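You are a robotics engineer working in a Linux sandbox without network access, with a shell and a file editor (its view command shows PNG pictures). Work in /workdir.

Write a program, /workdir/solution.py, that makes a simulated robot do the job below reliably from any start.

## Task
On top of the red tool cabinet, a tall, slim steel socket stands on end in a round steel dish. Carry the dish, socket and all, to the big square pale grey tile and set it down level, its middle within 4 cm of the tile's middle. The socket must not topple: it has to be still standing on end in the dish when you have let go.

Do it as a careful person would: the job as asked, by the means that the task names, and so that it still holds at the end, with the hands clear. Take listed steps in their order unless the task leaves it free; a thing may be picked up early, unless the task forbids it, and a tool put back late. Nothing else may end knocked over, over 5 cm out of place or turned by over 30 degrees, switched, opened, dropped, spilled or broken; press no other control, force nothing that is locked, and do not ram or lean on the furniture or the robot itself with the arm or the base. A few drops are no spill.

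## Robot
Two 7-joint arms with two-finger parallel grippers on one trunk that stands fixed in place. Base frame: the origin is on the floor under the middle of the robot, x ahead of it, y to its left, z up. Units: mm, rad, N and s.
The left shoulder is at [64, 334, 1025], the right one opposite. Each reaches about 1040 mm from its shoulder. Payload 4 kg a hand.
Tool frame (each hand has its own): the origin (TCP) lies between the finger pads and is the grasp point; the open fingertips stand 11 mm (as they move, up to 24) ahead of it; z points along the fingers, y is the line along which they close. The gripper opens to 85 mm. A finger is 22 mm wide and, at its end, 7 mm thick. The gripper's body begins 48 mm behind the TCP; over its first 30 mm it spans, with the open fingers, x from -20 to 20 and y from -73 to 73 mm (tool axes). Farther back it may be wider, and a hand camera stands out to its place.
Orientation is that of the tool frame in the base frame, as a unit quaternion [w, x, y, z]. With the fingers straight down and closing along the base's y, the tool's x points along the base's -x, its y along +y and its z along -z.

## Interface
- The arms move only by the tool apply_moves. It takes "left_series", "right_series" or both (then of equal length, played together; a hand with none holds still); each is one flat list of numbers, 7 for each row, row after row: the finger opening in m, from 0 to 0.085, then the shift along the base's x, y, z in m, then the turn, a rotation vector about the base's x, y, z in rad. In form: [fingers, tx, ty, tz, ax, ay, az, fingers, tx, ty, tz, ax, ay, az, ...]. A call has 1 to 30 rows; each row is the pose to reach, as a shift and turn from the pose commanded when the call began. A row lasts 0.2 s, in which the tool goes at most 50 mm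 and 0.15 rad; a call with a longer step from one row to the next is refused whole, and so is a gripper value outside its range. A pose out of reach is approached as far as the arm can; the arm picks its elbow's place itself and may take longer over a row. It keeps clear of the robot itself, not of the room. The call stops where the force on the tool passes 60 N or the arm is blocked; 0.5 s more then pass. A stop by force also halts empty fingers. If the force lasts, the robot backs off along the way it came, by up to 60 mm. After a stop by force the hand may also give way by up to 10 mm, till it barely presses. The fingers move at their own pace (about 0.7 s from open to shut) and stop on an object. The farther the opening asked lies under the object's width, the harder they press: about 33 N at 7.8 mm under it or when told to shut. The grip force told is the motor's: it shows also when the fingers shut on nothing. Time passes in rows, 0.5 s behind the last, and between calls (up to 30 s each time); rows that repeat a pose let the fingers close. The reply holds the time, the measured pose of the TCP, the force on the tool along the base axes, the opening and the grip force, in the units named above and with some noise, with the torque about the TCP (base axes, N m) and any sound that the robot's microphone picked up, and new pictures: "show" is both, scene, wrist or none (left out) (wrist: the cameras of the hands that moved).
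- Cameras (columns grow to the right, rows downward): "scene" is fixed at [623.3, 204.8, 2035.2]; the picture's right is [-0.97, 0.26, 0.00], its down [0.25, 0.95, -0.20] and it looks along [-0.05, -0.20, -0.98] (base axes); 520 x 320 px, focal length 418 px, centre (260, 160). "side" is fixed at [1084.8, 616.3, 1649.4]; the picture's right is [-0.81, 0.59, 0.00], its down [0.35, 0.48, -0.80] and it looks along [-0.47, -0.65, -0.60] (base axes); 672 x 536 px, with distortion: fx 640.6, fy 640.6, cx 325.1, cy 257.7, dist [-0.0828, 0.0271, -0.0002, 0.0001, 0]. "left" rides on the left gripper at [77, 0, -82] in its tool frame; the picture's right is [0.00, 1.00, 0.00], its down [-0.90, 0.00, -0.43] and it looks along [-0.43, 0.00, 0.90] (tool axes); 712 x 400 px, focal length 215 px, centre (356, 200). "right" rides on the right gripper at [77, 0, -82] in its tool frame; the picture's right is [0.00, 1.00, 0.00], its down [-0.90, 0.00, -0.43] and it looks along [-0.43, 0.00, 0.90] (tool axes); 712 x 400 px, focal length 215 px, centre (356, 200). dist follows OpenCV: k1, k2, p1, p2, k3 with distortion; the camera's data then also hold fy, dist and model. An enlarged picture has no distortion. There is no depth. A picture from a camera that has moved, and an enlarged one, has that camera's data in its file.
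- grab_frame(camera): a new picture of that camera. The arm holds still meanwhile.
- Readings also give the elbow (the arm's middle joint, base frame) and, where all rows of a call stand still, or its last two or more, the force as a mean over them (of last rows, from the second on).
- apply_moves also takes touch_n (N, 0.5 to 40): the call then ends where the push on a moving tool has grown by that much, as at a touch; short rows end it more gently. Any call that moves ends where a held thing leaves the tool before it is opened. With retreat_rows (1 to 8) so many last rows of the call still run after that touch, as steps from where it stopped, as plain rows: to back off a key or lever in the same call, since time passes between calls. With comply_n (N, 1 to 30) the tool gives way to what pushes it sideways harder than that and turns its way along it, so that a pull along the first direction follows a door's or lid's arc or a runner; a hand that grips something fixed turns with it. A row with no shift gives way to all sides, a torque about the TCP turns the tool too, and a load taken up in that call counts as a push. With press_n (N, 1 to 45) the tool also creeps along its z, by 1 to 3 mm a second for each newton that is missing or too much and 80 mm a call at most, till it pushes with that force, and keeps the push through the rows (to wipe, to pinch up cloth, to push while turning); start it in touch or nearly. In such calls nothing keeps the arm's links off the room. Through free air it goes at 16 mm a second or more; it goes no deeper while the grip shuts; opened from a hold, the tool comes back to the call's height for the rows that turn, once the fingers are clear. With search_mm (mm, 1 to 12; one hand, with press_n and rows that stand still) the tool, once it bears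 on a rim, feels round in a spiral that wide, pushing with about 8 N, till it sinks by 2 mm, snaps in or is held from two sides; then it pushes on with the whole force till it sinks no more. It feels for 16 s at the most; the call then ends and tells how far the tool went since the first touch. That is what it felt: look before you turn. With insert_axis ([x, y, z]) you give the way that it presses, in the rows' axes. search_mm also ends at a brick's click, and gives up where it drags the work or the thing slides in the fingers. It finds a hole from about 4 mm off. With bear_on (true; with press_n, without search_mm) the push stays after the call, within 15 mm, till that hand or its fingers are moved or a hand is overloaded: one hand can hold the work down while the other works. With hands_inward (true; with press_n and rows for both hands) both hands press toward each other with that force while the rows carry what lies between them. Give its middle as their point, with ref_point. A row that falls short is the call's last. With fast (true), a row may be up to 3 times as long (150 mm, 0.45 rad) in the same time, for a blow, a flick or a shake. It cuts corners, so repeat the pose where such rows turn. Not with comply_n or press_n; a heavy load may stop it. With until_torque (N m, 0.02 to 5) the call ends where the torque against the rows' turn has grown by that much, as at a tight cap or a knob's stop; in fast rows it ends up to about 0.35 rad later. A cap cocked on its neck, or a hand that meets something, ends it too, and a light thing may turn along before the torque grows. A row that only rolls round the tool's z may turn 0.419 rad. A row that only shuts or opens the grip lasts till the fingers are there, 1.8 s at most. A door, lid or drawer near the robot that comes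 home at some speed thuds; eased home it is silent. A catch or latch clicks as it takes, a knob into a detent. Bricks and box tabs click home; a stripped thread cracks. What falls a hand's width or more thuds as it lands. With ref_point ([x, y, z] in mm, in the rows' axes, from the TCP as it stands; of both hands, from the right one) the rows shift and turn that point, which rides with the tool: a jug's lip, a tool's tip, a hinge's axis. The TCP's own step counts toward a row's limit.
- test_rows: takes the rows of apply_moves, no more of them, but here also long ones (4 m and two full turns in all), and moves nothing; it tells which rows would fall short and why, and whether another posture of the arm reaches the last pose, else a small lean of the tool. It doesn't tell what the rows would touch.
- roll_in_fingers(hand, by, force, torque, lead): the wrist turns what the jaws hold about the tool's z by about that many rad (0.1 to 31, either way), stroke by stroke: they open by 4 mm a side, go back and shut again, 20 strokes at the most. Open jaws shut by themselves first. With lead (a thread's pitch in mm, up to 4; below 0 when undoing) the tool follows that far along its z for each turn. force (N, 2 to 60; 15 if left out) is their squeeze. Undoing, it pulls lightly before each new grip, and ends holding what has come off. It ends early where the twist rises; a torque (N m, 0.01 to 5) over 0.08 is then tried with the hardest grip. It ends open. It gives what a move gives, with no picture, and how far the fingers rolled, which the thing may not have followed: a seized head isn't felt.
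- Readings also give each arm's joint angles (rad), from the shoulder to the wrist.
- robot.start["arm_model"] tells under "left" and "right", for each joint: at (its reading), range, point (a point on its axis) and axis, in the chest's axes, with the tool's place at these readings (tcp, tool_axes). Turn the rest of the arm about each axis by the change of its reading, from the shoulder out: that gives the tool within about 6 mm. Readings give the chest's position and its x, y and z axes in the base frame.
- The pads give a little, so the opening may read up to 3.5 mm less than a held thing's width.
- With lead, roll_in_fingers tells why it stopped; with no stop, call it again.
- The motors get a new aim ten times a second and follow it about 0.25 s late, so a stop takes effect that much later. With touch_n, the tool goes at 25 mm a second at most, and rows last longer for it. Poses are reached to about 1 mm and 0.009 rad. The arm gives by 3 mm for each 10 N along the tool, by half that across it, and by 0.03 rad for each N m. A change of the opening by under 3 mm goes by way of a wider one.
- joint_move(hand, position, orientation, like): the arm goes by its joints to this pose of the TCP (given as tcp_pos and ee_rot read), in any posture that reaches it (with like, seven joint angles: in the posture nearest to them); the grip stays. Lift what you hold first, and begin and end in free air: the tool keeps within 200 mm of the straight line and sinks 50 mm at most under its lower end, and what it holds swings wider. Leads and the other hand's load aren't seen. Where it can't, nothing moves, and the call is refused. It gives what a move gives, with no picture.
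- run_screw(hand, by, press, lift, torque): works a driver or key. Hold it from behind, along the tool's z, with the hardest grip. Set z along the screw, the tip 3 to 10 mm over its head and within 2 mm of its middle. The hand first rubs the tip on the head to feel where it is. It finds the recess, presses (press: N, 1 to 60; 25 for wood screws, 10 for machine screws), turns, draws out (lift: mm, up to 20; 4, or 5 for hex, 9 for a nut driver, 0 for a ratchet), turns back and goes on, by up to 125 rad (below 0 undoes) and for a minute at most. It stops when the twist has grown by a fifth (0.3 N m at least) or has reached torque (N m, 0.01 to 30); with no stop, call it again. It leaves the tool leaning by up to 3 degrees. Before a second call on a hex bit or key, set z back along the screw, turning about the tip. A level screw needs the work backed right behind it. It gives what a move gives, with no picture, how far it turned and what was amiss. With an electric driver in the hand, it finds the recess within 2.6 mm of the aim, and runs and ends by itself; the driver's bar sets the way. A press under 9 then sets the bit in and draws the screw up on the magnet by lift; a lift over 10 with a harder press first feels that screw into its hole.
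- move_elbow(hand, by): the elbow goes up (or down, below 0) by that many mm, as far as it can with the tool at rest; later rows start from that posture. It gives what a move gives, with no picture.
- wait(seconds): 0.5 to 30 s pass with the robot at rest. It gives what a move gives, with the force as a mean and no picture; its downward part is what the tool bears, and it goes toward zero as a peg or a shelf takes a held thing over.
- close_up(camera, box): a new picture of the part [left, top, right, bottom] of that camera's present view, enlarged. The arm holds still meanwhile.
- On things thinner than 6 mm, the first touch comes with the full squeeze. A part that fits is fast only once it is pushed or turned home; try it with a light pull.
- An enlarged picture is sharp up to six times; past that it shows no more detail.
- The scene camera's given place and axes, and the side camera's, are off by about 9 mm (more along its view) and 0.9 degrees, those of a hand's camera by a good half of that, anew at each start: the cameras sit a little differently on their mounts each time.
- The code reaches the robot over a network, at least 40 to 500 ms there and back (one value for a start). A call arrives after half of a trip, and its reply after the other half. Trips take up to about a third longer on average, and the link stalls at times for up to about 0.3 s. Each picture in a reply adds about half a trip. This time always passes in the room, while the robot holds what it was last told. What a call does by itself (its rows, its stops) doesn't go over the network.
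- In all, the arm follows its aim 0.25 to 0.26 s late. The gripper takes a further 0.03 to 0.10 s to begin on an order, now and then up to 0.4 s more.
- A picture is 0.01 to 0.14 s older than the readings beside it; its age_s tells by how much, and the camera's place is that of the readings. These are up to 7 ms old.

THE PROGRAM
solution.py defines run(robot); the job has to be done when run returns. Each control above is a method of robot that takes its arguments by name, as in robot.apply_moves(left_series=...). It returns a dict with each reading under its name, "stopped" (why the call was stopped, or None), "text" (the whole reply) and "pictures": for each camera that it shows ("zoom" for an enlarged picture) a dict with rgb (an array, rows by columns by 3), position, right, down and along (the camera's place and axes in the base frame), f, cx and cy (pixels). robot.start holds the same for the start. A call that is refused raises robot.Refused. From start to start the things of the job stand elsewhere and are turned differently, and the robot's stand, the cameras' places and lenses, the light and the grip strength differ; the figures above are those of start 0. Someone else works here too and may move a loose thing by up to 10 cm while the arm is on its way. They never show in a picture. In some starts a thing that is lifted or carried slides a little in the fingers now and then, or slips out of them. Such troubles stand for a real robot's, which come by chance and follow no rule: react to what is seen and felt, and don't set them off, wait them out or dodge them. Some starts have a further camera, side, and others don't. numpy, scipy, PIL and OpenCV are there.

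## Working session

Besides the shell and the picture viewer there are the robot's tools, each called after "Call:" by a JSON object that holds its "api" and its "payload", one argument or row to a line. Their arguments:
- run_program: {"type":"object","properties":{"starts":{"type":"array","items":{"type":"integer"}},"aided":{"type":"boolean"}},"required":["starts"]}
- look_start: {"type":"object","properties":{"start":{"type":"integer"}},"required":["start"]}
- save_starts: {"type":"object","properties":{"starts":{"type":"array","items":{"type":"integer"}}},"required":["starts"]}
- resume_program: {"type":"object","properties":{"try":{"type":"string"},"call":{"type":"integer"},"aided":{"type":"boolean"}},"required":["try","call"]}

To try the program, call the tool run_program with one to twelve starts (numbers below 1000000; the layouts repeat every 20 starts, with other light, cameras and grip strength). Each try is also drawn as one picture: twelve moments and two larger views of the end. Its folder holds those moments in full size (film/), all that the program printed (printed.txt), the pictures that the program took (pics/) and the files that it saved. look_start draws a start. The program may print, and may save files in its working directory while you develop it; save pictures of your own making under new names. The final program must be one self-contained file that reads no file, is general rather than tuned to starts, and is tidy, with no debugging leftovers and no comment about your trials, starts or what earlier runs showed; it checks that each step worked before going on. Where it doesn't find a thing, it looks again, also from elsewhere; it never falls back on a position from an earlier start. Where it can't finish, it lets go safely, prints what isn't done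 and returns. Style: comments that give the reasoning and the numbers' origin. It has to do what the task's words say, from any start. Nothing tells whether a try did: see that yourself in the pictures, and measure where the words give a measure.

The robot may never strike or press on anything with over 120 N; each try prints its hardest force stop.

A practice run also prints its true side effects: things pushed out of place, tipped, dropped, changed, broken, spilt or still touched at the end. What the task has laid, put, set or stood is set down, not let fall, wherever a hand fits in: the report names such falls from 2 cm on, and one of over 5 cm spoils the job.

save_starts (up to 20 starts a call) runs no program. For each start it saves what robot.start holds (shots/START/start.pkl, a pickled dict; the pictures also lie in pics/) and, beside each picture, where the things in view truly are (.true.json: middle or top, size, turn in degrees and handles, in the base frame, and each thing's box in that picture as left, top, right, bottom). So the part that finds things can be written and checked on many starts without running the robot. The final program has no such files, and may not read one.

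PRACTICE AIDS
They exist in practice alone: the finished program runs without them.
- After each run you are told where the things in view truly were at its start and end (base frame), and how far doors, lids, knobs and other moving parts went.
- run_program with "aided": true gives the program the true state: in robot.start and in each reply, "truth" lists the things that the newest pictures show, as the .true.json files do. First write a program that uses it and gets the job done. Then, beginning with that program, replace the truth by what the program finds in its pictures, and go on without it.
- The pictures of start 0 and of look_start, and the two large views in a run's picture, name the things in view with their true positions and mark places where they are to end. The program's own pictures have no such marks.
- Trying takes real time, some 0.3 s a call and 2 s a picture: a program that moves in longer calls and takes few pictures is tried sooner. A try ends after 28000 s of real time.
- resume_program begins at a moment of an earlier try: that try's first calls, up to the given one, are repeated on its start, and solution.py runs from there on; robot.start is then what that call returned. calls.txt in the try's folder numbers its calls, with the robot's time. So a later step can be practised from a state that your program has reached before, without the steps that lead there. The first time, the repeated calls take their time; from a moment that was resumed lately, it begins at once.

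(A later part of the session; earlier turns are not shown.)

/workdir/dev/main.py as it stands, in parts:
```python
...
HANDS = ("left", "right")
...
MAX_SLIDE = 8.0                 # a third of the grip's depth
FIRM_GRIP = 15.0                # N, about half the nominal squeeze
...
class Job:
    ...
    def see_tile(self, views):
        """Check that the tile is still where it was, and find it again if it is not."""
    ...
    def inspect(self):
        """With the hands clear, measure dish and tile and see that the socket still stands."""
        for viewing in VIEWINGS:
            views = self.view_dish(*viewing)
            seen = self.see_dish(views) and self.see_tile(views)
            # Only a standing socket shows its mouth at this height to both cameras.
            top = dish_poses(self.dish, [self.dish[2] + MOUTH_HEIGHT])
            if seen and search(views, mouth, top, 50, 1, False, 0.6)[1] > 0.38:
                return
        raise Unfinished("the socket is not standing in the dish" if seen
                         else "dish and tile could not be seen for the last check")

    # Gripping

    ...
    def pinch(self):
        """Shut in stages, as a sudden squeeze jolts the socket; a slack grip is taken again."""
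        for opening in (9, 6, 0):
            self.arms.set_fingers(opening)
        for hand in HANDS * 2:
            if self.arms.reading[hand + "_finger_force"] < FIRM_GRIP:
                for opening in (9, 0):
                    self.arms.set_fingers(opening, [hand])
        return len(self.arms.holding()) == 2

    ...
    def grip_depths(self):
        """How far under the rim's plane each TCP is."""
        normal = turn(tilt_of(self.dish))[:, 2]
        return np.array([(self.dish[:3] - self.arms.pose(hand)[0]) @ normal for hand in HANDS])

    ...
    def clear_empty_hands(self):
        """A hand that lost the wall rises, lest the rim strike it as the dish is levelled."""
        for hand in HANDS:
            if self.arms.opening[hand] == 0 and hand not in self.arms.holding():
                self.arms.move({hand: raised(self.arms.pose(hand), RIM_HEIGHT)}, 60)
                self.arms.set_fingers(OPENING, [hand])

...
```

```bash
cd /workdir && sed -n 295,412p dev/main.py
```

```text
    return pose if share > 0.6 else None


def fit_mounts(sightings, dish):
    """The dish place and the hand cameras' mounts that explain the rim's edges in all views.

    Also gives the misfit of the worst view, in pixels.
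    """
    def unpack(x):
        return dish + (*x[:3], 0, 0), dict(zip(HANDS, x[3:].reshape(2, 6) * MOUNT_DOUBT))

    def misfits(x):
        pose, mounts = unpack(x)
        points = circle(pose)[0]
        return [edges.misfit(points, mounts[edges.view.camera]) for edges in sightings]

    # An edge is good to half a pixel; the mounts' doubt is weighed against that.
    solved = least_squares(lambda x: np.concatenate(misfits(x) + [0.5 * x[3:]]), np.zeros(15),
                           loss="soft_l1", f_scale=0.5)
    return (*unpack(solved.x), max(np.median(np.abs(part)) for part in misfits(solved.x)))


# ---------------------------------------------------------------- moving

def tool_axes(hand, heading, lean, slant):
    """A tool that points down, leans ahead along `heading` and slants in from the hand's side.

    Its camera is then in front, and its fingers close across the heading.
    """
    down = np.diag([1.0, -1.0, -1.0])
    return turn(UP * heading) @ turn([-SIDE[hand] * slant, 0, 0]) @ turn([0, -lean, 0]) @ down


def raised(pose, height):
    """A tool pose lifted in the plane of its pads, so that a wall stays midway between them."""
    position, axes = pose
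    way = UP - axes[2, 1] * axes[:, 1]
    return position + way * height / way[2], axes


def grip_pose(hand, dish, heading, lean):
    """Pads along the wall, their lowest corner GRIP_DEPTH down it, on a diameter of the dish."""
    axes = tool_axes(hand, heading, lean, WALL_SLANT)
    down_the_wall = tool_axes(hand, heading, 0, WALL_SLANT)[:, 2]
    corner = turn(UP * heading) @ (0, SIDE[hand] * GRIP_RADIUS, 0) + GRIP_DEPTH * down_the_wall
    tilt = turn(tilt_of(dish))
    return dish[:3] + tilt @ (corner - axes @ (-FINGER_HALF_WIDTH, 0, TIP_AHEAD)), tilt @ axes


class Arms:
    """Both arms, always moved in one call so that they stay in step."""

    def __init__(self, robot):
        self.robot, self.reading = robot, robot.start
        self.opening = dict.fromkeys(HANDS, 85.0)

    def pose(self, hand):
        w, x, y, z = self.reading[hand + "_ee_rot"]
        return np.array(self.reading[hand + "_tcp_pos"], float), Rotation.from_quat([x, y, z, w]).as_matrix()

    def width(self, hand):
        return self.reading[hand + "_grip_width"]

    def holding(self):
        """The hands that are shut on something: the wall reads 2.5 mm or more, nothing reads 0."""
        return [hand for hand in HANDS if self.opening[hand] < 10 and self.width(hand) > 1.2]

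    def load(self):
        """The weight on both hands together, in N; dish and socket weigh about 4."""
        self.reading = self.robot.wait(seconds=0.6)
        return -sum(self.reading[hand + "_contact_force"][2] for hand in HANDS)

    def stretch(self, hand, pose):
        shoulder = self.robot.start["chest position"] + SHOULDER * (1, SIDE[hand], 1)
        return np.linalg.norm(pose[0] - WRIST_TO_TCP * pose[1][:, 2] - shoulder)

    def miss(self, targets):
        return max(np.linalg.norm(self.pose(hand)[0] - position) for hand, (position, _) in targets.items())

    def move(self, targets, speed, **options):
        """Go straight to {hand: (position, axes)}, easing in and out; gives why it stopped, if so."""
        ways, seconds = {}, 0.0
        for hand in HANDS:
            position, axes = self.pose(hand)
            goal, goal_axes = targets.get(hand, (position, axes))
            shift, spin = goal - position, Rotation.from_matrix(goal_axes @ axes.T).as_rotvec()
            ways[hand] = np.r_[shift / 1000, spin]
            seconds = max(seconds, np.linalg.norm(shift) / speed, np.linalg.norm(spin) / TURN_SPEED)
        count = int(np.clip(np.ceil(seconds / ROW_TIME), 2, 30))
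        shares = (1 - np.cos(np.pi * np.arange(1, count + 1) / count)) / 2
        series = {hand + "_series": [float(number) for share in shares
                                     for number in (self.opening[hand] / 1000, *(share * ways[hand]))]
                  for hand in HANDS}
        self.reading = self.robot.apply_moves(**series, **options)
        return self.reading["stopped"]

    def travel(self, targets):
        """A move through free air, where nothing should be met."""
        stopped = self.move(targets, TRAVEL_SPEED)
        if stopped:
            raise Unfinished(f"an arm met something on its way ({stopped})")

    def set_fingers(self, opening, hands=HANDS):
        self.opening.update(dict.fromkeys(hands, opening))
        self.move({}, TRAVEL_SPEED)


# ---------------------------------------------------------------- the job

class Job:
    def __init__(self, robot):
        self.robot, self.arms = robot, Arms(robot)
        self.mounts = dict.fromkeys((*HANDS, "scene", "side"), np.zeros(6))
        self.dish = self.tile = None

    def carry_out(self):
        self.turn_cameras_forward()
        self.survey()
```

```bash
cd /workdir && cut -c1-220 runs/011_start30/trace.txt | sed -n 1,200p | grep -v "search\|share" | tail -80
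```

```text
#1 t5 carry_out.turn_cameras_forward L z1206 F(1,-0,0) w85.1 g0 R z1205 F(0,0,-0) w85.2 g0 | D(684,180,981) t0 S(0,0,30) t0 
   find_tile->None tile (694,-150,960) ERR(-11,-8,-9)
#4 t14 carry_out.survey L z1180 F(-0,-0,1) w85.1 g0 R z1180 F(-1,0,0) w85.2 g0 | D(684,180,981) t0 S(0,0,30) t0 
   survey->None dish (685.0,183.0,1001.5) tilt(0.0,0.0) ERR(1.0,3.0,-1.0) tile (694,-150,960) ERR(-11,-8,-9)
#7 t26 calibrate.view_dish L z1165 F(0,0,-0) w85.1 g0 R z1166 F(-0,-0,-0) w85.2 g0 | D(684,180,981) t0 S(0,0,30) t0 
#10 t31 calibrate.view_dish L z1138 F(0,1,0) w85.1 g0 R z1139 F(-1,0,-1) w85.2 g0 | D(684,180,981) t0 S(0,0,30) t0 
#13 t36 calibrate.view_dish L z1134 F(-1,0,1) w85.1 g0 R z1132 F(0,0,-0) w85.2 g0 | D(684,180,981) t0 S(0,0,30) t0 
#16 t40 calibrate.view_dish L z1103 F(-2,0,-0) w85.1 g0 R z1105 F(0,0,0) w85.2 g0 | D(684,180,981) t0 S(0,0,30) t0 
      mounts {'left': '(4.4,2.8,0.8)', 'right': '(-4.0,-1.4,-1.2)'} 0.31
   calibrate->None dish (684.3,180.2,1002.8) tilt(0.0,0.0) ERR(0.3,0.2,0.3) tile (694,-150,969) ERR(-11,-8,0)
#19 t45 grip.reach_down L z1105 F(-0,1,0) w26.2 g0 R z1103 F(-0,-0,-1) w26.3 g0 | D(684,180,981) t0 S(0,0,30) t0 
   see_dish->True dish (684.2,180.1,1002.8) tilt(0.0,0.0) ERR(0.2,0.1,0.3) tile (694,-150,969) ERR(-11,-8,0)
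   see_tile->True dish (684.2,180.1,1002.8) tilt(0.0,0.0) ERR(0.2,0.1,0.3) tile (704,-142,969) ERR(-1,-0,0) depth(-102.2,-100.4)
#22 t48 grip.reach_down L z1053 F(0,-0,0) w26.2 g0 R z1054 F(-0,-1,0) w26.3 g0 | D(684,180,981) t0 S(0,0,30) t0 
   see_dish->True dish (683.9,179.3,1002.8) tilt(0.0,0.0) ERR(-0.1,-0.7,0.3) tile (704,-142,969) ERR(-1,-0,0)
   see_tile->True dish (683.9,179.3,1002.8) tilt(0.0,0.0) ERR(-0.1,-0.7,0.3) tile (705,-143,969) ERR(-0,-1,0) depth(-50.4,-50.8)
#25 t53 grip.reach_down L z1006 F(0,-1,-0) w26.2 g0 R z1008 F(0,-0,0) w26.3 g0 | D(684,180,981) t0 S(0,0,30) t0 
   see_dish->True dish (684.6,179.9,1002.8) tilt(0.0,0.0) ERR(0.6,-0.1,0.3) tile (705,-143,969) ERR(-0,-1,0)
   see_tile->True dish (684.6,179.9,1002.8) tilt(0.0,0.0) ERR(0.6,-0.1,0.3) tile (706,-143,969) ERR(1,-1,0) depth(-3.0,-4.7)
#28 t55 reach_down.set_fingers L z1006 F(0,0,-0) w11.5 g0 R z1008 F(-1,-0,-0) w12.4 g0 | D(684,180,981) t0 S(0,0,30) t0 
#29 t56 grip.reach_down L z1004 F(-1,0,-0) w11.5 g0 R z1004 F(-1,0,1) w12.4 g0 | D(684,180,981) t0 S(0,0,30) t0 
   reach_down->True dish (684.6,179.9,1002.8) tilt(0.0,0.0) ERR(0.6,-0.1,0.3) tile (706,-143,969) ERR(1,-1,0)
#30 t57 pinch.set_fingers L z1004 F(-1,-2,-1) w9.2 g0 R z1005 F(0,2,1) w9.3 g2 | D(684,180,981) t0 S(0,0,30) t0 
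#31 t58 pinch.set_fingers L z1005 F(-0,-3,0) w7.2 g3 R z1005 F(0,3,1) w6.9 g7 | D(684,180,981) t0 S(0,0,30) t0 
#32 t60 pinch.set_fingers L z1006 F(-1,-3,2) w5.6 g41 R z1006 F(1,2,2) w6.4 g42 | D(686,179,982) t2 S(1,0,30) t2 
   pinch->True dish (684.6,179.9,1002.8) tilt(0.0,0.0) ERR(-1.4,0.9,-0.7) tile (706,-143,969) ERR(1,-1,0)
#33 t62 carry.move_dish L z1022 F(-2,-4,-2) w5.6 g42 R z1022 F(2,3,-2) w5.9 g42 | D(685,178,999) t3 S(1,0,30) t3 
   see_tile->True dish (686.0,178.5,1020.8) tilt(0.1,2.8) ERR(1.0,0.5,0.3) tile (706,-142,969) ERR(1,-0,0) depth(-1.3,-1.2)
#36 t64 carry.move_dish L z1028 F(-1,-3,-2) w5.6 g42 R z1027 F(0,3,-2) w5.9 g42 | D(685,178,1004) t3 S(1,0,30) t3 
   see_tile->True dish (686.2,178.6,1026.3) tilt(0.1,2.8) ERR(1.2,-0.4,0.8) tile (705,-142,969) ERR(0,-0,0) depth(-1.4,-1.1)
#39 t67 carry.move_dish L z1030 F(-0,-0,-1) w11.1 g0 R z1022 F(-0,0,-3) w5.5 g42 | D(688,164,999) t3 S(1,0,30) t4 ['stopped in row 5 (left hand): the force on the tool changed by as much as was asked; the commanded p']
   see_tile->True dish (688.2,165.4,1021.1) tilt(1.5,3.1) ERR(1.2,0.4,-0.4) tile (705,-142,969) ERR(0,0,0) depth(-6.3,-2.3)
#42 t69 carry.move_dish L z1036 F(-3,0,-2) w5.9 g42 R z1029 F(4,0,-3) w5.5 g42 | D(687,165,1006) t4 S(2,-1,30) t4 
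   see_tile->True dish (688.9,164.4,1028.0) tilt(0.7,3.7) ERR(1.9,-0.6,0.5) tile (706,-142,969) ERR(1,-0,0) depth(-6.6,-1.3)
#45 t73 carry.move_dish L z1033 F(-2,-0,-2) w5.9 g42 R z1027 F(4,-0,-3) w5.5 g42 | D(691,120,1004) t0 S(0,0,30) t0 
   see_tile->True dish (690.8,120.1,1026.2) tilt(0.1,0.0) ERR(0.8,0.1,0.7) tile (706,-143,969) ERR(1,-1,0) depth(-6.5,-1.2)
#48 t77 carry.move_dish L z1030 F(-3,0,-1) w5.9 g42 R z1024 F(3,-1,-2) w5.5 g42 | D(693,75,1001) t0 S(1,0,30) t0 
   see_tile->True dish (693.7,75.2,1023.5) tilt(0.0,0.1) ERR(0.7,0.2,1.0) tile (705,-142,969) ERR(0,-0,0) depth(-6.5,-1.1)
#51 t81 carry.move_dish L z1031 F(-2,1,-2) w5.9 g42 R z1026 F(3,-1,-2) w5.5 g42 | D(696,30,1002) t0 S(0,0,30) t0 
   see_tile->True dish (696.1,30.5,1024.4) tilt(0.2,0.2) ERR(0.1,0.5,0.9) tile (705,-142,969) ERR(0,-0,0) depth(-6.4,-1.4)
#54 t85 carry.move_dish L z1030 F(-3,1,-1) w5.9 g41 R z1025 F(3,-0,-2) w5.5 g42 | D(698,-15,1001) t0 S(0,0,30) t0 
   see_tile->True dish (698.3,-14.4,1023.6) tilt(-0.0,0.2) ERR(0.3,0.6,0.1) tile (706,-142,969) ERR(1,0,0) depth(-6.5,-1.3)
#57 t89 carry.move_dish L z1031 F(-2,1,0) w5.9 g41 R z1025 F(2,-0,-3) w5.5 g42 | D(701,-60,1002) t0 S(0,0,30) t0 
   see_tile->True dish (701.3,-59.8,1024.4) tilt(-0.1,0.1) ERR(0.3,0.2,0.9) tile (706,-142,969) ERR(1,-0,0) depth(-6.3,-0.9)
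#60 t93 carry.move_dish L z1030 F(-4,0,-1) w5.9 g41 R z1025 F(3,-0,-3) w5.5 g42 | D(703,-105,1002) t0 S(0,0,30) t0 
   see_tile->True dish (703.6,-104.8,1023.5) tilt(-0.2,0.1) ERR(0.6,0.2,1.0) tile (705,-142,969) ERR(0,-0,0) depth(-6.8,-1.4)
#63 t96 carry.move_dish L z1032 F(-3,2,-1) w5.9 g41 R z1025 F(2,-2,-4) w5.5 g42 | D(706,-142,999) t1 S(1,0,30) t1 
   see_tile->True dish (706.8,-142.1,1021.3) tilt(-0.4,0.8) ERR(0.8,-0.1,0.8) tile (706,-142,969) ERR(1,-0,0) depth(-10.7,-3.4)
#66 t99 let_go.move_dish L z1023 F(-3,2,-0) w5.9 g41 R z1017 F(3,-2,-3) w5.5 g41 | D(706,-143,991) t1 S(1,0,30) t1 
#67 t100 let_go.load L z1023 F(-3,3,-1) w5.9 g41 R z1017 F(4,-2,-3) w5.5 g42 | D(706,-143,991) t1 S(1,0,30) t1 
#68 t101 let_go.move_dish L z1022 F(-2,1,0) w5.9 g41 R z1016 F(2,-3,-2) w5.5 g42 | D(706,-143,990) t1 S(1,0,30) t1 
#69 t102 let_go.load L z1022 F(-1,1,1) w5.9 g42 R z1016 F(3,-2,-2) w5.5 g42 | D(706,-143,990) t1 S(1,0,30) t1 
#70 t103 let_go.move_dish L z1022 F(-2,2,4) w5.9 g42 R z1016 F(1,-3,-0) w5.5 g42 | D(706,-143,990) t0 S(0,0,30) t0 
#71 t104 let_go.load L z1022 F(-3,2,3) w5.9 g41 R z1016 F(2,-3,1) w5.5 g41 | D(706,-143,990) t0 S(0,0,30) t0 
#72 t106 release.set_fingers L z1022 F(0,-1,-0) w10.2 g0 R z1015 F(0,1,0) w9.9 g0 | D(706,-142,990) t0 S(0,0,30) t0 
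#73 t107 release.set_fingers L z1022 F(1,-0,-1) w11.8 g0 R z1015 F(0,-0,1) w12.3 g0 | D(706,-142,990) t0 S(0,0,30) t0 
#74 t108 release.set_fingers L z1022 F(0,0,1) w26.2 g0 R z1015 F(0,0,0) w25.8 g0 | D(706,-142,990) t0 S(0,0,30) t0 
#75 t111 let_go.release L z1110 F(-1,0,-0) w26.2 g0 R z1112 F(-0,1,-0) w25.8 g0 | D(706,-142,990) t0 S(0,0,30) t0 
#76 t113 inspect.view_dish L z1176 F(1,0,0) w84.5 g0 R z1175 F(1,-1,1) w84.9 g0 | D(706,-142,990) t0 S(0,0,30) t0 
   see_dish->True dish (705.9,-141.7,1011.8) tilt(0.0,0.0) ERR(-0.1,0.3,0.3) tile (706,-142,969) ERR(1,-0,0)
   see_tile->True dish (705.9,-141.7,1011.8) tilt(0.0,0.0) ERR(-0.1,0.3,0.3) tile (705,-142,969) ERR(-0,0,0) depth(-164.1,-163.6)
   inspect->None dish (705.9,-141.7,1011.8) tilt(0.0,0.0) ERR(-0.1,0.3,0.3) tile (705,-142,969) ERR(-0,0,0)
```

```bash
cd /workdir && python - <<'E'
import re
p='dev/main.py'; s=open(p).read()
s=s.replace('''    def load(self):
        """The weight on both hands together, in N; dish and socket weigh about 4."""
        self.reading = self.robot.wait(seconds=0.6)
        return''','''    def squeeze(self, hand):
        return self.reading[hand + "_finger_force"]

    def feel(self):
        """Fresh readings, with the force as a mean; a picture comes without any."""
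        self.reading = self.robot.wait(seconds=0.6)

    def load(self):
        """The weight on both hands together, in N; dish and socket weigh about 4."""
        self.feel()
        return''')
s=s.replace('''if self.arms.reading[hand + "_finger_force"] < FIRM_GRIP:''','''if self.arms.squeeze(hand) < FIRM_GRIP:''')
s=s.replace('''            self.see_tile(views)
            self.clear_empty_hands()
            holding = self.arms.holding()
            if not holding:
                return
            sound = dish is not None and len(holding) == 2 and max(depths - self.grip_depths()) < MAX_SLIDE
''','''            self.see_tile(views)
            self.arms.feel()
            self.clear_empty_hands()
            holding = self.arms.holding()
            if not holding:
                return
            sound = (dish is not None and len(holding) == 2 and max(depths - self.grip_depths()) < MAX_SLIDE
                     and min(map(self.arms.squeeze, HANDS)) > FIRM_GRIP / 2)
''')
open(p,'w').write(s)
E
cat dev/main.py dev/hook.py > solution.py; python -c "import ast;ast.parse(open('/workdir/solution.py').read())"
```

```text
(no output)
```

Call:
{"api": "run_program", "payload": {
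  "starts": [22,23,27,33,39,40,41,43,44,45,46,47],
  "aided": true
}}

```text
start 22: the program ran to its end; ended at 172 s after 102 calls; force stops 0; side effects: none; picture: runs/012_start22/film.png
truly, at the start (base frame, mm): steel parts dish middle [536.0, 130.0, 981.0], turned -90.0 degrees; glazed floor tile middle [653.0, -197.0, 964.0], turned 34.0 degrees; deep socket middle [536.0, 130.0, 1011.0], turned -90.0 degrees; top tool cabinet drawer middle [544.0, -100.0, 852.0], slid to 0.0 (shut 0.0, open 375.0)
truly, at the end (base frame, mm): steel parts dish middle [653.0, -197.0, 990.0], turned -89.0 degrees; glazed floor tile middle [653.0, -197.0, 964.0], turned 34.0 degrees; deep socket middle [653.0, -197.0, 1020.0], turned -89.0 degrees; top tool cabinet drawer middle [544.0, -100.0, 852.0], slid to 0.0 (shut 0.0, open 375.0); wood offcut middle [756.0, 100.0, 970.0], turned -90.0 degrees; second tool cabinet drawer middle [544.0, -100.0, 726.0], slid to 0.0 (shut 0.0, open 375.0)
truly, parts that move: top tool cabinet drawer slides from 0 (shut) to 375 (open) mm: 0 at the start, 0 to 0 on the way, 0 at the end; vice jaw slides from 0 (shut) to 80 (open) mm: 0 at the start, 0 to 0 on the way, 0 at the end; second tool cabinet drawer slides from 0 (shut) to 375 (open) mm: 0 at the start, 0 to 0 on the way, 0 at the end; vice screw bar turns from 0 (shut) to 200 (open) degrees: 0 at the start, 0 to 0 on the way, 0 at the end
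The dish stands 1 mm from the tile's middle, with the socket on end.

start 23: the program ran to its end; ended at 120 s after 81 calls; force stops 0; side effects: none; picture: runs/012_start23/film.png
truly, at the start (base frame, mm): steel parts dish middle [653.0, 180.0, 981.0], turned -90.0 degrees; glazed floor tile middle [704.0, -117.0, 964.0], turned -98.0 degrees; deep socket middle [653.0, 180.0, 1011.0], turned -90.0 degrees
truly, at the end (base frame, mm): steel parts dish middle [701.0, -116.0, 990.0], turned -93.0 degrees; glazed floor tile middle [704.0, -117.0, 964.0], turned -98.0 degrees; deep socket middle [702.0, -116.0, 1020.0], turned -93.0 degrees; top tool cabinet drawer middle [644.0, -50.0, 852.0], slid to 0.0 (shut 0.0, open 375.0); wood offcut middle [873.0, 150.0, 970.0], turned -90.0 degrees
truly, parts that move: top tool cabinet drawer slides from 0 (shut) to 375 (open) mm: 0 at the start, 0 to 0 on the way, 0 at the end; vice jaw slides from 0 (shut) to 80 (open) mm: 0 at the start, 0 to 0 on the way, 0 at the end; second tool cabinet drawer slides from 0 (shut) to 375 (open) mm: 0 at the start, 0 to 0 on the way, 0 at the end; third tool cabinet drawer slides from 0 (shut) to 375 (open) mm: 0 at the start, 0 to 0 on the way, 0 at the end
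The dish stands 3 mm from the tile's middle, with the socket on end.

start 27: the program ran to its end; ended at 120 s after 77 calls; force stops 0; side effects: none; picture: runs/012_start27/film.png
truly, at the start (base frame, mm): steel parts dish middle [699.0, 180.0, 981.0], turned -90.0 degrees; glazed floor tile middle [720.0, -132.0, 964.0], turned 176.0 degrees; vice screw bar middle [365.0, 690.0, 986.0], turned to 0.0 degrees (shut 0.0, open 200.0); vice jaw middle [440.0, 690.0, 1010.0], slid to 0.0 (shut 0.0, open 80.0)
truly, at the end (base frame, mm): steel parts dish middle [720.0, -130.0, 990.0], turned -91.0 degrees; glazed floor tile middle [720.0, -132.0, 964.0], turned 176.0 degrees; deep socket middle [720.0, -130.0, 1020.0], turned -90.0 degrees; top tool cabinet drawer middle [644.0, -50.0, 852.0], slid to 0.0 (shut 0.0, open 375.0); wood offcut middle [919.0, 150.0, 970.0], turned -90.0 degrees
truly, parts that move: vice screw bar turns from 0 (shut) to 200 (open) degrees: 0 at the start, 0 to 0 on the way, 0 at the end; vice jaw slides from 0 (shut) to 80 (open) mm: 0 at the start, 0 to 0 on the way, 0 at the end; top tool cabinet drawer slides from 0 (shut) to 375 (open) mm: 0 at the start, 0 to 0 on the way, 0 at the end; second tool cabinet drawer slides from 0 (shut) to 375 (open) mm: 0 at the start, 0 to 0 on the way, 0 at the end; third tool cabinet drawer slides from 0 (shut) to 375 (open) mm: 0 at the start, 0 to 0 on the way, 0 at the end
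The dish stands 2 mm from the tile's middle, with the socket on end.

start 33: the program ran to its end; ended at 157 s after 115 calls; force stops 0; side effects: none; picture: runs/012_start33/film.png
truly, at the start (base frame, mm): steel parts dish middle [630.0, 217.0, 981.0], turned -90.0 degrees; glazed floor tile middle [688.0, -99.0, 964.0], turned 12.0 degrees; vice jaw middle [390.0, 690.0, 1010.0], slid to 0.0 (shut 0.0, open 80.0); vice screw bar middle [315.0, 690.0, 986.0], turned to 0.0 degrees (shut 0.0, open 200.0); top tool cabinet drawer middle [594.0, -50.0, 852.0], slid to 0.0 (shut 0.0, open 375.0)
truly, at the end (base frame, mm): steel parts dish middle [689.0, -99.0, 990.0], turned -96.0 degrees; glazed floor tile middle [688.0, -99.0, 964.0], turned 12.0 degrees; deep socket middle [693.0, -97.0, 1020.0], turned -103.0 degrees; top tool cabinet drawer middle [594.0, -50.0, 852.0], slid to 0.0 (shut 0.0, open 375.0); wood offcut middle [850.0, 187.0, 970.0], turned -90.0 degrees
truly, parts that move: vice jaw slides from 0 (shut) to 80 (open) mm: 0 at the start, 0 to 0 on the way, 0 at the end; vice screw bar turns from 0 (shut) to 200 (open) degrees: 0 at the start, 0 to 0 on the way, 0 at the end; top tool cabinet drawer slides from 0 (shut) to 375 (open) mm: 0 at the start, 0 to 0 on the way, 0 at the end; second tool cabinet drawer slides from 0 (shut) to 375 (open) mm: 0 at the start, 0 to 0 on the way, 0 at the end
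The dish stands 1 mm from the tile's middle, with the socket on end.

start 39: the program ran to its end; ended at 119 s after 81 calls; force stops 0; side effects: none; picture: runs/012_start39/film.png
truly, at the start (base frame, mm): steel parts dish middle [680.0, 130.0, 981.0], turned -90.0 degrees; glazed floor tile middle [664.0, -188.0, 964.0], turned 11.0 degrees; vice jaw middle [390.0, 640.0, 1010.0], slid to 0.0 (shut 0.0, open 80.0); vice screw bar middle [315.0, 640.0, 986.0], turned to 0.0 degrees (shut 0.0, open 200.0); top tool cabinet drawer middle [594.0, -100.0, 852.0], slid to 0.0 (shut 0.0, open 375.0)
truly, at the end (base frame, mm): steel parts dish middle [662.0, -187.0, 990.0], turned -92.0 degrees; glazed floor tile middle [664.0, -188.0, 964.0], turned 11.0 degrees; deep socket middle [662.0, -186.0, 1020.0], turned -92.0 degrees; top tool cabinet drawer middle [594.0, -100.0, 852.0], slid to 0.0 (shut 0.0, open 375.0); second tool cabinet drawer middle [594.0, -100.0, 726.0], slid to 0.0 (shut 0.0, open 375.0)
truly, parts that move: vice jaw slides from 0 (shut) to 80 (open) mm: 0 at the start, 0 to 0 on the way, 0 at the end; vice screw bar turns from 0 (shut) to 200 (open) degrees: 0 at the start, 0 to 0 on the way, 0 at the end; top tool cabinet drawer slides from 0 (shut) to 375 (open) mm: 0 at the start, 0 to 0 on the way, 0 at the end; second tool cabinet drawer slides from 0 (shut) to 375 (open) mm: 0 at the start, 0 to 0 on the way, 0 at the end; third tool cabinet drawer slides from 0 (shut) to 375 (open) mm: 0 at the start, 0 to 0 on the way, 0 at the end
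The dish stands 2 mm from the tile's middle, with the socket on end.

start 40: the program ran to its end; ended at 126 s after 79 calls; force stops 0; side effects: none; picture: runs/012_start40/film.png
truly, at the start (base frame, mm): steel parts dish middle [707.0, 230.0, 981.0], turned -90.0 degrees; glazed floor tile middle [740.0, -80.0, 964.0], turned 119.0 degrees; vice screw bar middle [365.0, 740.0, 986.0], turned to 0.0 degrees (shut 0.0, open 200.0); vice jaw middle [440.0, 740.0, 1010.0], slid to 0.0 (shut 0.0, open 80.0)
truly, at the end (base frame, mm): steel parts dish middle [740.0, -81.0, 990.0], turned -90.0 degrees; glazed floor tile middle [740.0, -80.0, 964.0], turned 119.0 degrees; deep socket middle [740.0, -81.0, 1020.0], turned -90.0 degrees; top tool cabinet drawer middle [644.0, 0.0, 852.0], slid to 0.0 (shut 0.0, open 375.0); wood offcut middle [927.0, 200.0, 970.0], turned -90.0 degrees
truly, parts that move: vice screw bar turns from 0 (shut) to 200 (open) degrees: 0 at the start, 0 to 0 on the way, 0 at the end; vice jaw slides from 0 (shut) to 80 (open) mm: 0 at the start, 0 to 0 on the way, 0 at the end; top tool cabinet drawer slides from 0 (shut) to 375 (open) mm: 0 at the start, 0 to 0 on the way, 0 at the end; second tool cabinet drawer slides from 0 (shut) to 375 (open) mm: 0 at the start, 0 to 0 on the way, 0 at the end
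The dish stands 1 mm from the tile's middle, with the socket on end.

start 41: the program ran to its end; ended at 126 s after 81 calls; force stops 0; side effects: none; picture: runs/012_start41/film.png
truly, at the start (base frame, mm): steel parts dish middle [590.0, 130.0, 981.0], turned -90.0 degrees; glazed floor tile middle [696.0, -170.0, 964.0], turned 54.0 degrees; deep socket middle [590.0, 130.0, 1011.0], turned -90.0 degrees
truly, at the end (base frame, mm): steel parts dish middle [698.0, -169.0, 990.0], turned -91.0 degrees; glazed floor tile middle [696.0, -170.0, 964.0], turned 54.0 degrees; deep socket middle [698.0, -169.0, 1020.0], turned -91.0 degrees; top tool cabinet drawer middle [594.0, -100.0, 852.0], slid to 0.0 (shut 0.0, open 375.0); wood offcut middle [810.0, 100.0, 970.0], turned -90.0 degrees
truly, parts that move: vice jaw slides from 0 (shut) to 80 (open) mm: 0 at the start, 0 to 0 on the way, 0 at the end; top tool cabinet drawer slides from 0 (shut) to 375 (open) mm: 0 at the start, 0 to 0 on the way, 0 at the end; second tool cabinet drawer slides from 0 (shut) to 375 (open) mm: 0 at the start, 0 to 0 on the way, 0 at the end
The dish stands 2 mm from the tile's middle, with the socket on end.

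start 43: the program ran to its end; ended at 133 s after 79 calls; force stops 0; side effects: none; picture: runs/012_start43/film.png
truly, at the start (base frame, mm): steel parts dish middle [653.0, 180.0, 981.0], turned -90.0 degrees; glazed floor tile middle [704.0, -117.0, 964.0], turned -98.0 degrees; vice screw bar middle [365.0, 690.0, 986.0], turned to 0.0 degrees (shut 0.0, open 200.0); vice jaw middle [440.0, 690.0, 1010.0], slid to 0.0 (shut 0.0, open 80.0)
truly, at the end (base frame, mm): steel parts dish middle [703.0, -117.0, 990.0], turned -86.0 degrees; glazed floor tile middle [704.0, -117.0, 964.0], turned -98.0 degrees; deep socket middle [705.0, -117.0, 1020.0], turned -83.0 degrees; top tool cabinet drawer middle [644.0, -50.0, 852.0], slid to 0.0 (shut 0.0, open 375.0); wood offcut middle [873.0, 150.0, 970.0], turned -90.0 degrees
truly, parts that move: vice screw bar turns from 0 (shut) to 200 (open) degrees: 0 at the start, 0 to 0 on the way, 0 at the end; vice jaw slides from 0 (shut) to 80 (open) mm: 0 at the start, 0 to 0 on the way, 0 at the end; top tool cabinet drawer slides from 0 (shut) to 375 (open) mm: 0 at the start, 0 to 0 on the way, 0 at the end; second tool cabinet drawer slides from 0 (shut) to 375 (open) mm: 0 at the start, 0 to 0 on the way, 0 at the end
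The dish stands 1 mm from the tile's middle, with the socket on end.

start 44: the program ran to its end; ended at 166 s after 117 calls; force stops 0; side effects: none; picture: runs/012_start44/film.png
truly, at the start (base frame, mm): steel parts dish middle [630.0, 278.0, 981.0], turned -90.0 degrees; glazed floor tile middle [733.0, 14.0, 964.0], turned -8.0 degrees; deep socket middle [630.0, 278.0, 1011.0], turned -90.0 degrees; top tool cabinet drawer middle [594.0, 0.0, 852.0], slid to 0.0 (shut 0.0, open 375.0)
truly, at the end (base frame, mm): steel parts dish middle [731.0, 14.0, 990.0], turned -89.0 degrees; glazed floor tile middle [733.0, 14.0, 964.0], turned -8.0 degrees; deep socket middle [732.0, 15.0, 1020.0], turned -89.0 degrees; top tool cabinet drawer middle [594.0, 0.0, 852.0], slid to 0.0 (shut 0.0, open 375.0); wood offcut middle [850.0, 248.0, 970.0], turned -90.0 degrees
truly, parts that move: top tool cabinet drawer slides from 0 (shut) to 375 (open) mm: 0 at the start, 0 to 0 on the way, 0 at the end; vice jaw slides from 0 (shut) to 80 (open) mm: 0 at the start, 0 to 0 on the way, 0 at the end; second tool cabinet drawer slides from 0 (shut) to 375 (open) mm: 0 at the start, 0 to 0 on the way, 0 at the end
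The dish stands 2 mm from the tile's middle, with the socket on end.

start 45: the program ran to its end; ended at 151 s after 89 calls; force stops 0; side effects: none; picture: runs/012_start45/film.png
truly, at the start (base frame, mm): steel parts dish middle [598.0, 180.0, 981.0], turned -90.0 degrees; glazed floor tile middle [638.0, -210.0, 964.0], turned -90.0 degrees; vice jaw middle [390.0, 690.0, 1010.0], slid to 0.0 (shut 0.0, open 80.0); vice screw bar middle [315.0, 690.0, 986.0], turned to 0.0 degrees (shut 0.0, open 200.0)
truly, at the end (base frame, mm): steel parts dish middle [638.0, -210.0, 990.0], turned -90.0 degrees; glazed floor tile middle [638.0, -210.0, 964.0], turned -90.0 degrees; deep socket middle [638.0, -210.0, 1020.0], turned -90.0 degrees; top tool cabinet drawer middle [594.0, -50.0, 852.0], slid to 0.0 (shut 0.0, open 375.0)
truly, parts that move: vice jaw slides from 0 (shut) to 80 (open) mm: 0 at the start, 0 to 0 on the way, 0 at the end; vice screw bar turns from 0 (shut) to 200 (open) degrees: 0 at the start, 0 to 0 on the way, 0 at the end; top tool cabinet drawer slides from 0 (shut) to 375 (open) mm: 0 at the start, 0 to 0 on the way, 0 at the end; second tool cabinet drawer slides from 0 (shut) to 375 (open) mm: 0 at the start, 0 to 0 on the way, 0 at the end
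The dish stands 1 mm from the tile's middle, with the socket on end.

start 46: the program ran to its end; ended at 135 s after 81 calls; force stops 0; side effects: none; picture: runs/012_start46/film.png
truly, at the start (base frame, mm): steel parts dish middle [733.0, 180.0, 981.0], turned -90.0 degrees; glazed floor tile middle [743.0, -179.0, 964.0], turned -103.0 degrees; deep socket middle [733.0, 180.0, 1011.0], turned -90.0 degrees
truly, at the end (base frame, mm): steel parts dish middle [744.0, -179.0, 990.0], turned -90.0 degrees; glazed floor tile middle [743.0, -179.0, 964.0], turned -103.0 degrees; deep socket middle [744.0, -179.0, 1020.0], turned -90.0 degrees; top tool cabinet drawer middle [644.0, -50.0, 852.0], slid to 0.0 (shut 0.0, open 375.0)
truly, parts that move: top tool cabinet drawer slides from 0 (shut) to 375 (open) mm: 0 at the start, 0 to 0 on the way, 0 at the end; second tool cabinet drawer slides from 0 (shut) to 375 (open) mm: 0 at the start, 0 to 0 on the way, 0 at the end; vice jaw slides from 0 (shut) to 80 (open) mm: 0 at the start, 0 to 0 on the way, 0 at the end
The dish stands 2 mm from the tile's middle, with the socket on end.

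start 47: the program ran to its end; ended at 128 s after 81 calls; force stops 0; side effects: none; picture: runs/012_start47/film.png
truly, at the start (base frame, mm): steel parts dish middle [699.0, 180.0, 981.0], turned -90.0 degrees; glazed floor tile middle [720.0, -132.0, 964.0], turned 176.0 degrees; vice screw bar middle [365.0, 690.0, 986.0], turned to 0.0 degrees (shut 0.0, open 200.0); vice jaw middle [440.0, 690.0, 1010.0], slid to 0.0 (shut 0.0, open 80.0)
truly, at the end (base frame, mm): steel parts dish middle [720.0, -131.0, 990.0], turned -90.0 degrees; glazed floor tile middle [720.0, -132.0, 964.0], turned 176.0 degrees; deep socket middle [720.0, -131.0, 1020.0], turned -90.0 degrees; top tool cabinet drawer middle [644.0, -50.0, 852.0], slid to 0.0 (shut 0.0, open 375.0); wood offcut middle [919.0, 150.0, 970.0], turned -90.0 degrees
truly, parts that move: vice screw bar turns from 0 (shut) to 200 (open) degrees: 0 at the start, 0 to 0 on the way, 0 at the end; vice jaw slides from 0 (shut) to 80 (open) mm: 0 at the start, 0 to 0 on the way, 0 at the end; top tool cabinet drawer slides from 0 (shut) to 375 (open) mm: 0 at the start, 0 to 0 on the way, 0 at the end; second tool cabinet drawer slides from 0 (shut) to 375 (open) mm: 0 at the start, 0 to 0 on the way, 0 at the end
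The dish stands 1 mm from the tile's middle, with the socket on end.
```

```bash
cd /workdir && python dev/sum3.py 012; grep -v "search\|share" runs/012_start33/trace.txt | cut -c1-200 | sed -n '24,90p'
```

```text
start22 SRSC0.26 G..........I | pinchcalls 3 share 0.76 maxtilt 2 mouth ['0.65'] err 1.0 tile 3 St2 S(0,0,30)
start23 SC0.26 G..x......I | pinchcalls 3 share 0.75 maxtilt 3 mouth ['0.57'] err 1.8 tile 2 St3 S(1,0,30)
start27 SC0.29 G........I | pinchcalls 3 share 0.70 maxtilt 1 mouth ['0.53'] err 1.3 tile 3 St2 S(0,0,30)
start33 SC0.28 G.t.tx[flat] G........I | pinchcalls 6 share 0.71 maxtilt 7 mouth ['0.56'] err 2.8 tile 2 St6 S(4,2,30)
start39 SC0.17 G.........I | pinchcalls 3 share 0.76 maxtilt 3 mouth ['0.59'] err 2.1 tile 2 St3 S(0,1,30)
start40 SC0.19 G........I | pinchcalls 3 share 0.73 maxtilt 2 mouth ['0.64'] err 1.2 tile 3 St1 S(0,0,30)
start41 SC0.21 G.........I | pinchcalls 3 share 0.69 maxtilt 3 mouth ['0.61'] err 1.4 tile 2 St3 S(0,0,30)
start43 SC0.18 G..x......I | pinchcalls 3 share 0.67 maxtilt 2 mouth ['0.55'] err 1.4 tile 3 St2 S(2,0,30)
start44 SC0.30 G..x.....[flat] G...I | pinchcalls 6 share 0.69 maxtilt 3 mouth ['0.59'] err 1.3 tile 2 St3 S(1,1,30)
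start45 SC0.29 G........t...I | pinchcalls 3 share 0.65 maxtilt 2 mouth ['0.61'] err 2.0 tile 20 St2 S(0,0,30)
start46 SC0.24 G.........I | pinchcalls 3 share 0.73 maxtilt 1 mouth ['0.63'] err 0.9 tile 4 St1 S(0,0,30)
start47 SC0.19t G.........I | pinchcalls 3 share 0.73 maxtilt 1 mouth ['0.60'] err 1.6 tile 3 St1 S(0,0,30)
#31 t57 pinch.set_fingers L z1004 F(-1,-3,1) w6.8 g2 R z1004 F(2,2,0) w6.7 g1 | D(630,217,981) t0 S(0,0,30) t0 
#32 t58 pinch.set_fingers L z1004 F(-2,-3,2) w3.3 g24 R z1004 F(2,4,0) w5.1 g25 | D(630,216,981) t0 S(0,0,30) t0 
   pinch->True dish (629.3,216.7,1002.7) tilt(0.0,0.0) ERR(-0.7,0.7,0.2) tile (687,-99,969) ERR(-1,-0,0)
#33 t60 carry.move_dish L z1022 F(-2,-5,-2) w3.3 g23 R z1023 F(2,5,-2) w5.1 g25 | D(631,216,999) t1 S(0,0,30) t1 
   see_tile->False dish (630.8,216.1,1020.8) tilt(-1.1,0.9) ERR(-0.2,0.1,0.3) tile (687,-99,969) ERR(-1,-0,0) depth(-2.8,-0.9)
#36 t63 carry.feel L z1022 F(-2,-4,-3) w3.3 g22 R z1023 F(2,4,-2) w5.1 g25 | D(630,216,999) t1 S(1,0,30) t1 
#37 t64 carry.move_dish L z1025 F(-3,-4,-3) w3.0 g23 R z1026 F(2,3,-2) w5.1 g25 | D(630,216,1003) t1 S(1,0,30) t1 
   see_tile->False dish (630.5,215.9,1024.8) tilt(-0.8,1.0) ERR(0.5,-0.1,0.3) tile (687,-99,969) ERR(-1,-0,0) depth(-1.8,-0.6)
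#40 t67 carry.feel L z1026 F(-2,-4,-2) w2.8 g22 R z1027 F(2,5,-1) w5.1 g24 | D(630,215,1003) t1 S(1,1,30) t1 
#41 t70 carry.move_dish L z1028 F(0,0,0) w4.6 g0 R z1022 F(-1,-0,-4) w5.1 g26 | D(638,171,991) t6 S(1,4,30) t6 ['stopped in row 10 (right hand): the force on the tool changed by as much as was asked; 
   see_tile->True dish (638.9,173.8,1012.5) tilt(-6.7,1.8) ERR(0.9,2.8,0.0) tile (687,-99,969) ERR(-1,-0,0) depth(-24.6,-0.2)
#44 t72 carry.feel L z1028 F(0,2,-0) w2.6 g22 R z1022 F(-0,-3,-4) w5.1 g26 | D(638,171,992) t6 S(1,3,29) t6 
   nearest_flat_place->(639,174) dish (638.9,173.8,1012.5) tilt(-6.7,1.8) ERR(0.9,2.8,-1.0) tile (687,-99,969) ERR(-1,-0,0)
#45 t74 let_go.move_dish L z1035 F(-0,1,0) w2.6 g21 R z1011 F(0,-2,-4) w5.1 g26 | D(638,173,989) t0 S(0,0,30) t0 
#46 t75 load.feel L z1034 F(-1,2,-0) w2.6 g22 R z1010 F(1,-0,-5) w5.1 g25 | D(638,173,988) t1 S(0,0,30) t1 
#47 t76 let_go.move_dish L z1032 F(0,2,-0) w2.6 g22 R z1008 F(0,-2,-4) w5.1 g25 | D(638,173,986) t1 S(0,0,30) t1 
#48 t77 load.feel L z1032 F(0,1,-0) w2.6 g22 R z1008 F(0,-2,-4) w5.1 g26 | D(638,173,986) t1 S(0,0,30) t1 
#49 t78 let_go.move_dish L z1030 F(-0,0,-0) w2.6 g22 R z1005 F(1,-2,-4) w5.1 g25 | D(638,173,983) t1 S(0,0,30) t1 
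#50 t79 load.feel L z1030 F(-1,1,-0) w2.6 g21 R z1006 F(2,-0,-4) w5.1 g25 | D(638,173,984) t1 S(0,0,30) t1 
#51 t80 let_go.move_dish L z1028 F(0,3,-1) w2.6 g22 R z1004 F(0,-2,-5) w5.1 g26 | D(639,173,982) t1 S(0,0,30) t1 
#52 t81 load.feel L z1028 F(0,2,1) w2.6 g22 R z1004 F(-1,-2,-4) w5.1 g26 | D(639,173,982) t1 S(0,0,30) t1 
#53 t82 let_go.move_dish L z1027 F(0,2,3) w2.6 g21 R z1004 F(2,-2,-3) w5.1 g26 | D(639,173,981) t0 S(0,0,30) t0 
#54 t83 load.feel L z1027 F(1,1,2) w2.6 g22 R z1004 F(2,-0,-1) w5.1 g25 | D(639,173,981) t0 S(0,0,30) t0 
#55 t84 release.set_fingers L z1025 F(0,-0,-0) w10.2 g0 R z1004 F(-0,1,0) w10.0 g0 | D(639,173,981) t0 S(0,1,30) t0 
#56 t86 release.set_fingers L z1025 F(0,1,-0) w12.3 g0 R z1004 F(-1,-0,0) w11.8 g0 | D(639,173,981) t0 S(0,1,30) t0 
#57 t87 release.set_fingers L z1025 F(-0,0,0) w25.5 g0 R z1004 F(-0,-1,-0) w26.2 g0 | D(639,173,981) t0 S(0,1,30) t0 
#58 t90 let_go.release L z1103 F(0,0,-1) w25.5 g0 R z1101 F(0,-0,-0) w26.2 g0 | D(639,173,981) t0 S(0,1,30) t0 
#59 t91 grip.reach_down L z1105 F(0,-0,0) w25.5 g0 R z1104 F(1,-0,0) w26.2 g0 | D(639,173,981) t0 S(0,1,30) t0 
   see_dish->True dish (638.5,173.2,1002.7) tilt(0.0,0.0) ERR(-0.5,0.2,0.2) tile (687,-99,969) ERR(-1,-0,0)
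   see_tile->True dish (638.5,173.2,1002.7) tilt(0.0,0.0) ERR(-0.5,0.2,0.2) tile (687,-99,969) ERR(-1,0,0) depth(-101.9,-100.9)
#62 t94 grip.reach_down L z1051 F(-0,-0,0) w25.5 g0 R z1054 F(-1,0,-1) w26.2 g0 | D(639,173,981) t0 S(0,1,30) t0 
   see_dish->True dish (638.5,172.9,1002.7) tilt(0.0,0.0) ERR(-0.5,-0.1,0.2) tile (687,-99,969) ERR(-1,0,0)
   see_tile->True dish (638.5,172.9,1002.7) tilt(0.0,0.0) ERR(-0.5,-0.1,0.2) tile (687,-99,969) ERR(-1,-0,0) depth(-48.2,-51.1)
#65 t98 grip.reach_down L z1007 F(0,0,1) w25.5 g0 R z1006 F(0,-1,0) w26.2 g0 | D(639,173,981) t0 S(0,1,30) t0 
   see_dish->True dish (638.6,173.3,1002.7) tilt(0.0,0.0) ERR(-0.4,0.3,0.2) tile (687,-99,969) ERR(-1,-0,0)
   see_tile->True dish (638.6,173.3,1002.7) tilt(0.0,0.0) ERR(-0.4,0.3,0.2) tile (687,-99,969) ERR(-1,-0,0) depth(-4.3,-3.4)
#68 t100 reach_down.set_fingers L z1007 F(0,-1,0) w11.8 g0 R z1007 F(1,-0,-0) w12.1 g0 | D(639,173,981) t0 S(0,1,30) t0 
#69 t101 grip.reach_down L z1004 F(-0,0,-0) w11.8 g0 R z1003 F(0,-0,-0) w12.1 g0 | D(639,173,981) t0 S(0,1,30) t0 
   reach_down->True dish (638.6,173.3,1002.7) tilt(0.0,0.0) ERR(-0.4,0.3,0.2) tile (687,-99,969) ERR(-1,-0,0)
#70 t103 pinch.set_fingers L z1004 F(-0,-1,0) w9.6 g1 R z1004 F(0,2,-0) w8.4 g1 | D(639,173,981) t0 S(0,1,30) t0 
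#71 t104 pinch.set_fingers L z1005 F(0,-2,1) w6.9 g4 R z1004 F(-1,3,1) w7.7 g2 | D(639,173,981) t0 S(0,1,30) t0 
#72 t105 pinch.set_fingers L z1004 F(0,-1,0) w5.4 g25 R z1004 F(-0,2,2) w3.6 g23 | D(641,175,982) t2 S(4,1,30) t2 ['stopped in row 1 (left hand): the held thing left the tool; the commanded pose is no
   pinch->True dish (638.6,173.3,1002.7) tilt(0.0,0.0) ERR(-2.4,-1.7,-0.8) tile (687,-99,969) ERR(-1,-0,0)
#73 t108 carry.move_dish L z1026 F(1,-1,-2) w5.4 g26 R z1025 F(0,-0,-2) w3.6 g23 | D(641,175,1003) t2 S(5,1,30) t2 
   see_tile->True dish (641.2,174.4,1024.8) tilt(0.9,1.3) ERR(0.2,-0.6,-0.7) tile (686,-99,969) ERR(-2,0,0) depth(0.2,-1.2)
#76 t110 carry.feel L z1026 F(0,-0,-2) w5.4 g25 R z1024 F(-0,0,-2) w3.6 g24 | D(641,175,1003) t2 S(5,1,30) t2 
#77 t113 carry.move_dish L z1026 F(1,-1,-1) w3.4 g23 R z1025 F(-0,0,-4) w3.6 g23 | D(651,130,1003) t1 S(4,1,30) t1 
   see_tile->True dish (650.2,129.5,1024.5) tilt(0.6,0.1) ERR(-0.8,-0.5,-0.0) tile (687,-99,969) ERR(-1,0,0) depth(-1.2,-1.3)
#80 t115 carry.feel L z1026 F(1,-0,-1) w3.4 g23 R z1025 F(0,-0,-3) w3.6 g23 | D(651,130,1003) t1 S(4,2,30) t1 
#81 t118 carry.move_dish L z1025 F(0,-2,-1) w4.0 g24 R z1024 F(-1,1,-3) w3.6 g23 | D(657,87,1002) t1 S(4,1,30) t1 
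   see_tile->True dish (657.1,86.2,1023.4) tilt(0.7,-0.0) ERR(0.1,-0.8,-0.1) tile (687,-99,969) ERR(-1,-0,0) depth(-1.1,-1.3)
#84 t120 carry.feel L z1026 F(-1,-1,-1) w4.0 g24 R z1024 F(0,0,-3) w3.6 g23 | D(657,87,1002) t1 S(4,1,30) t1 
#85 t123 carry.move_dish L z1027 F(0,-1,1) w4.0 g24 R z1025 F(-0,0,-3) w3.6 g23 | D(664,42,1003) t1 S(4,1,30) t1 
   see_tile->True dish (663.3,41.4,1024.8) tilt(0.7,-0.4) ERR(-0.7,-0.6,0.3) tile (687,-99,969) ERR(-1,-0,0) depth(-1.5,-1.0)
#88 t125 carry.feel L z1027 F(0,-1,-1) w4.0 g24 R z1025 F(-0,0,-3) w3.6 g23 | D(664,42,1003) t1 S(4,1,30) t1 
#89 t128 carry.move_dish L z1026 F(-0,-2,-2) w4.0 g23 R z1025 F(-0,1,-2) w3.6 g23 | D(672,-3,1003) t1 S(4,2,30) t1 
   see_tile->True dish (671.9,-3.3,1024.4) tilt(0.6,-0.3) ERR(-0.1,-0.3,-0.1) tile (687,-97,969) ERR(-1,2,0) depth(-1.0,-1.2)
#92 t131 carry.feel L z1026 F(0,-3,-1) w4.0 g24 R z1025 F(-1,3,-4) w3.6 g23 | D(672,-3,1003) t1 S(4,2,30) t1 
#93 t134 carry.move_dish L z1026 F(-0,-1,-1) w4.0 g24 R z1025 F(-0,1,-3) w3.6 g23 | D(679,-48,1003) t1 S(4,1,30) t1 
   see_tile->True dish (678.6,-48.1,1024.1) tilt(0.4,-0.3) ERR(-0.4,-0.1,-0.4) tile (687,-98,969) ERR(-1,1,0) depth(-1.8,-1.0)
#96 t136 carry.feel L z1026 F(0,-1,-1) w4.0 g24 R z1024 F(-1,1,-4) w3.6 g24 | D(679,-48,1003) t1 S(4,2,30) t1 
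#97 t139 carry.move_dish L z1025 F(1,1,-1) w4.0 g23 R z1024 F(0,-2,-4) w3.6 g23 | D(687,-92,1002) t1 S(4,2,30) t1 
   see_tile->True dish (686.3,-91.3,1023.4) tilt(0.2,-0.5) ERR(-0.7,-0.3,-0.1) tile (688,-98,969) ERR(-0,1,0) depth(-1.8,-1.0)
#100 t141 carry.feel L z1026 F(0,1,-1) w4.0 g24 R z1024 F(-1,-1,-3) w3.6 g23 | D(687,-91,1002) t1 S(4,1,30) t1 
#101 t142 carry.move_dish L z1027 F(-0,0,-1) w4.0 g24 R z1025 F(-0,-2,-4) w3.6 g23 | D(688,-99,1003) t1 S(4,1,30) t1 
   see_tile->True dish (687.7,-99.2,1024.4) tilt(0.5,-0.4) ERR(-0.3,-0.2,-0.1) tile (688,-99,969) ERR(-0,0,0) depth(-1.8,-1.2)
#104 t144 carry.feel L z1027 F(-0,2,-0) w4.0 g24 R z1025 F(-0,0,-4) w3.6 g23 | D(688,-99,1003) t1 S(4,2,30) t1 
```

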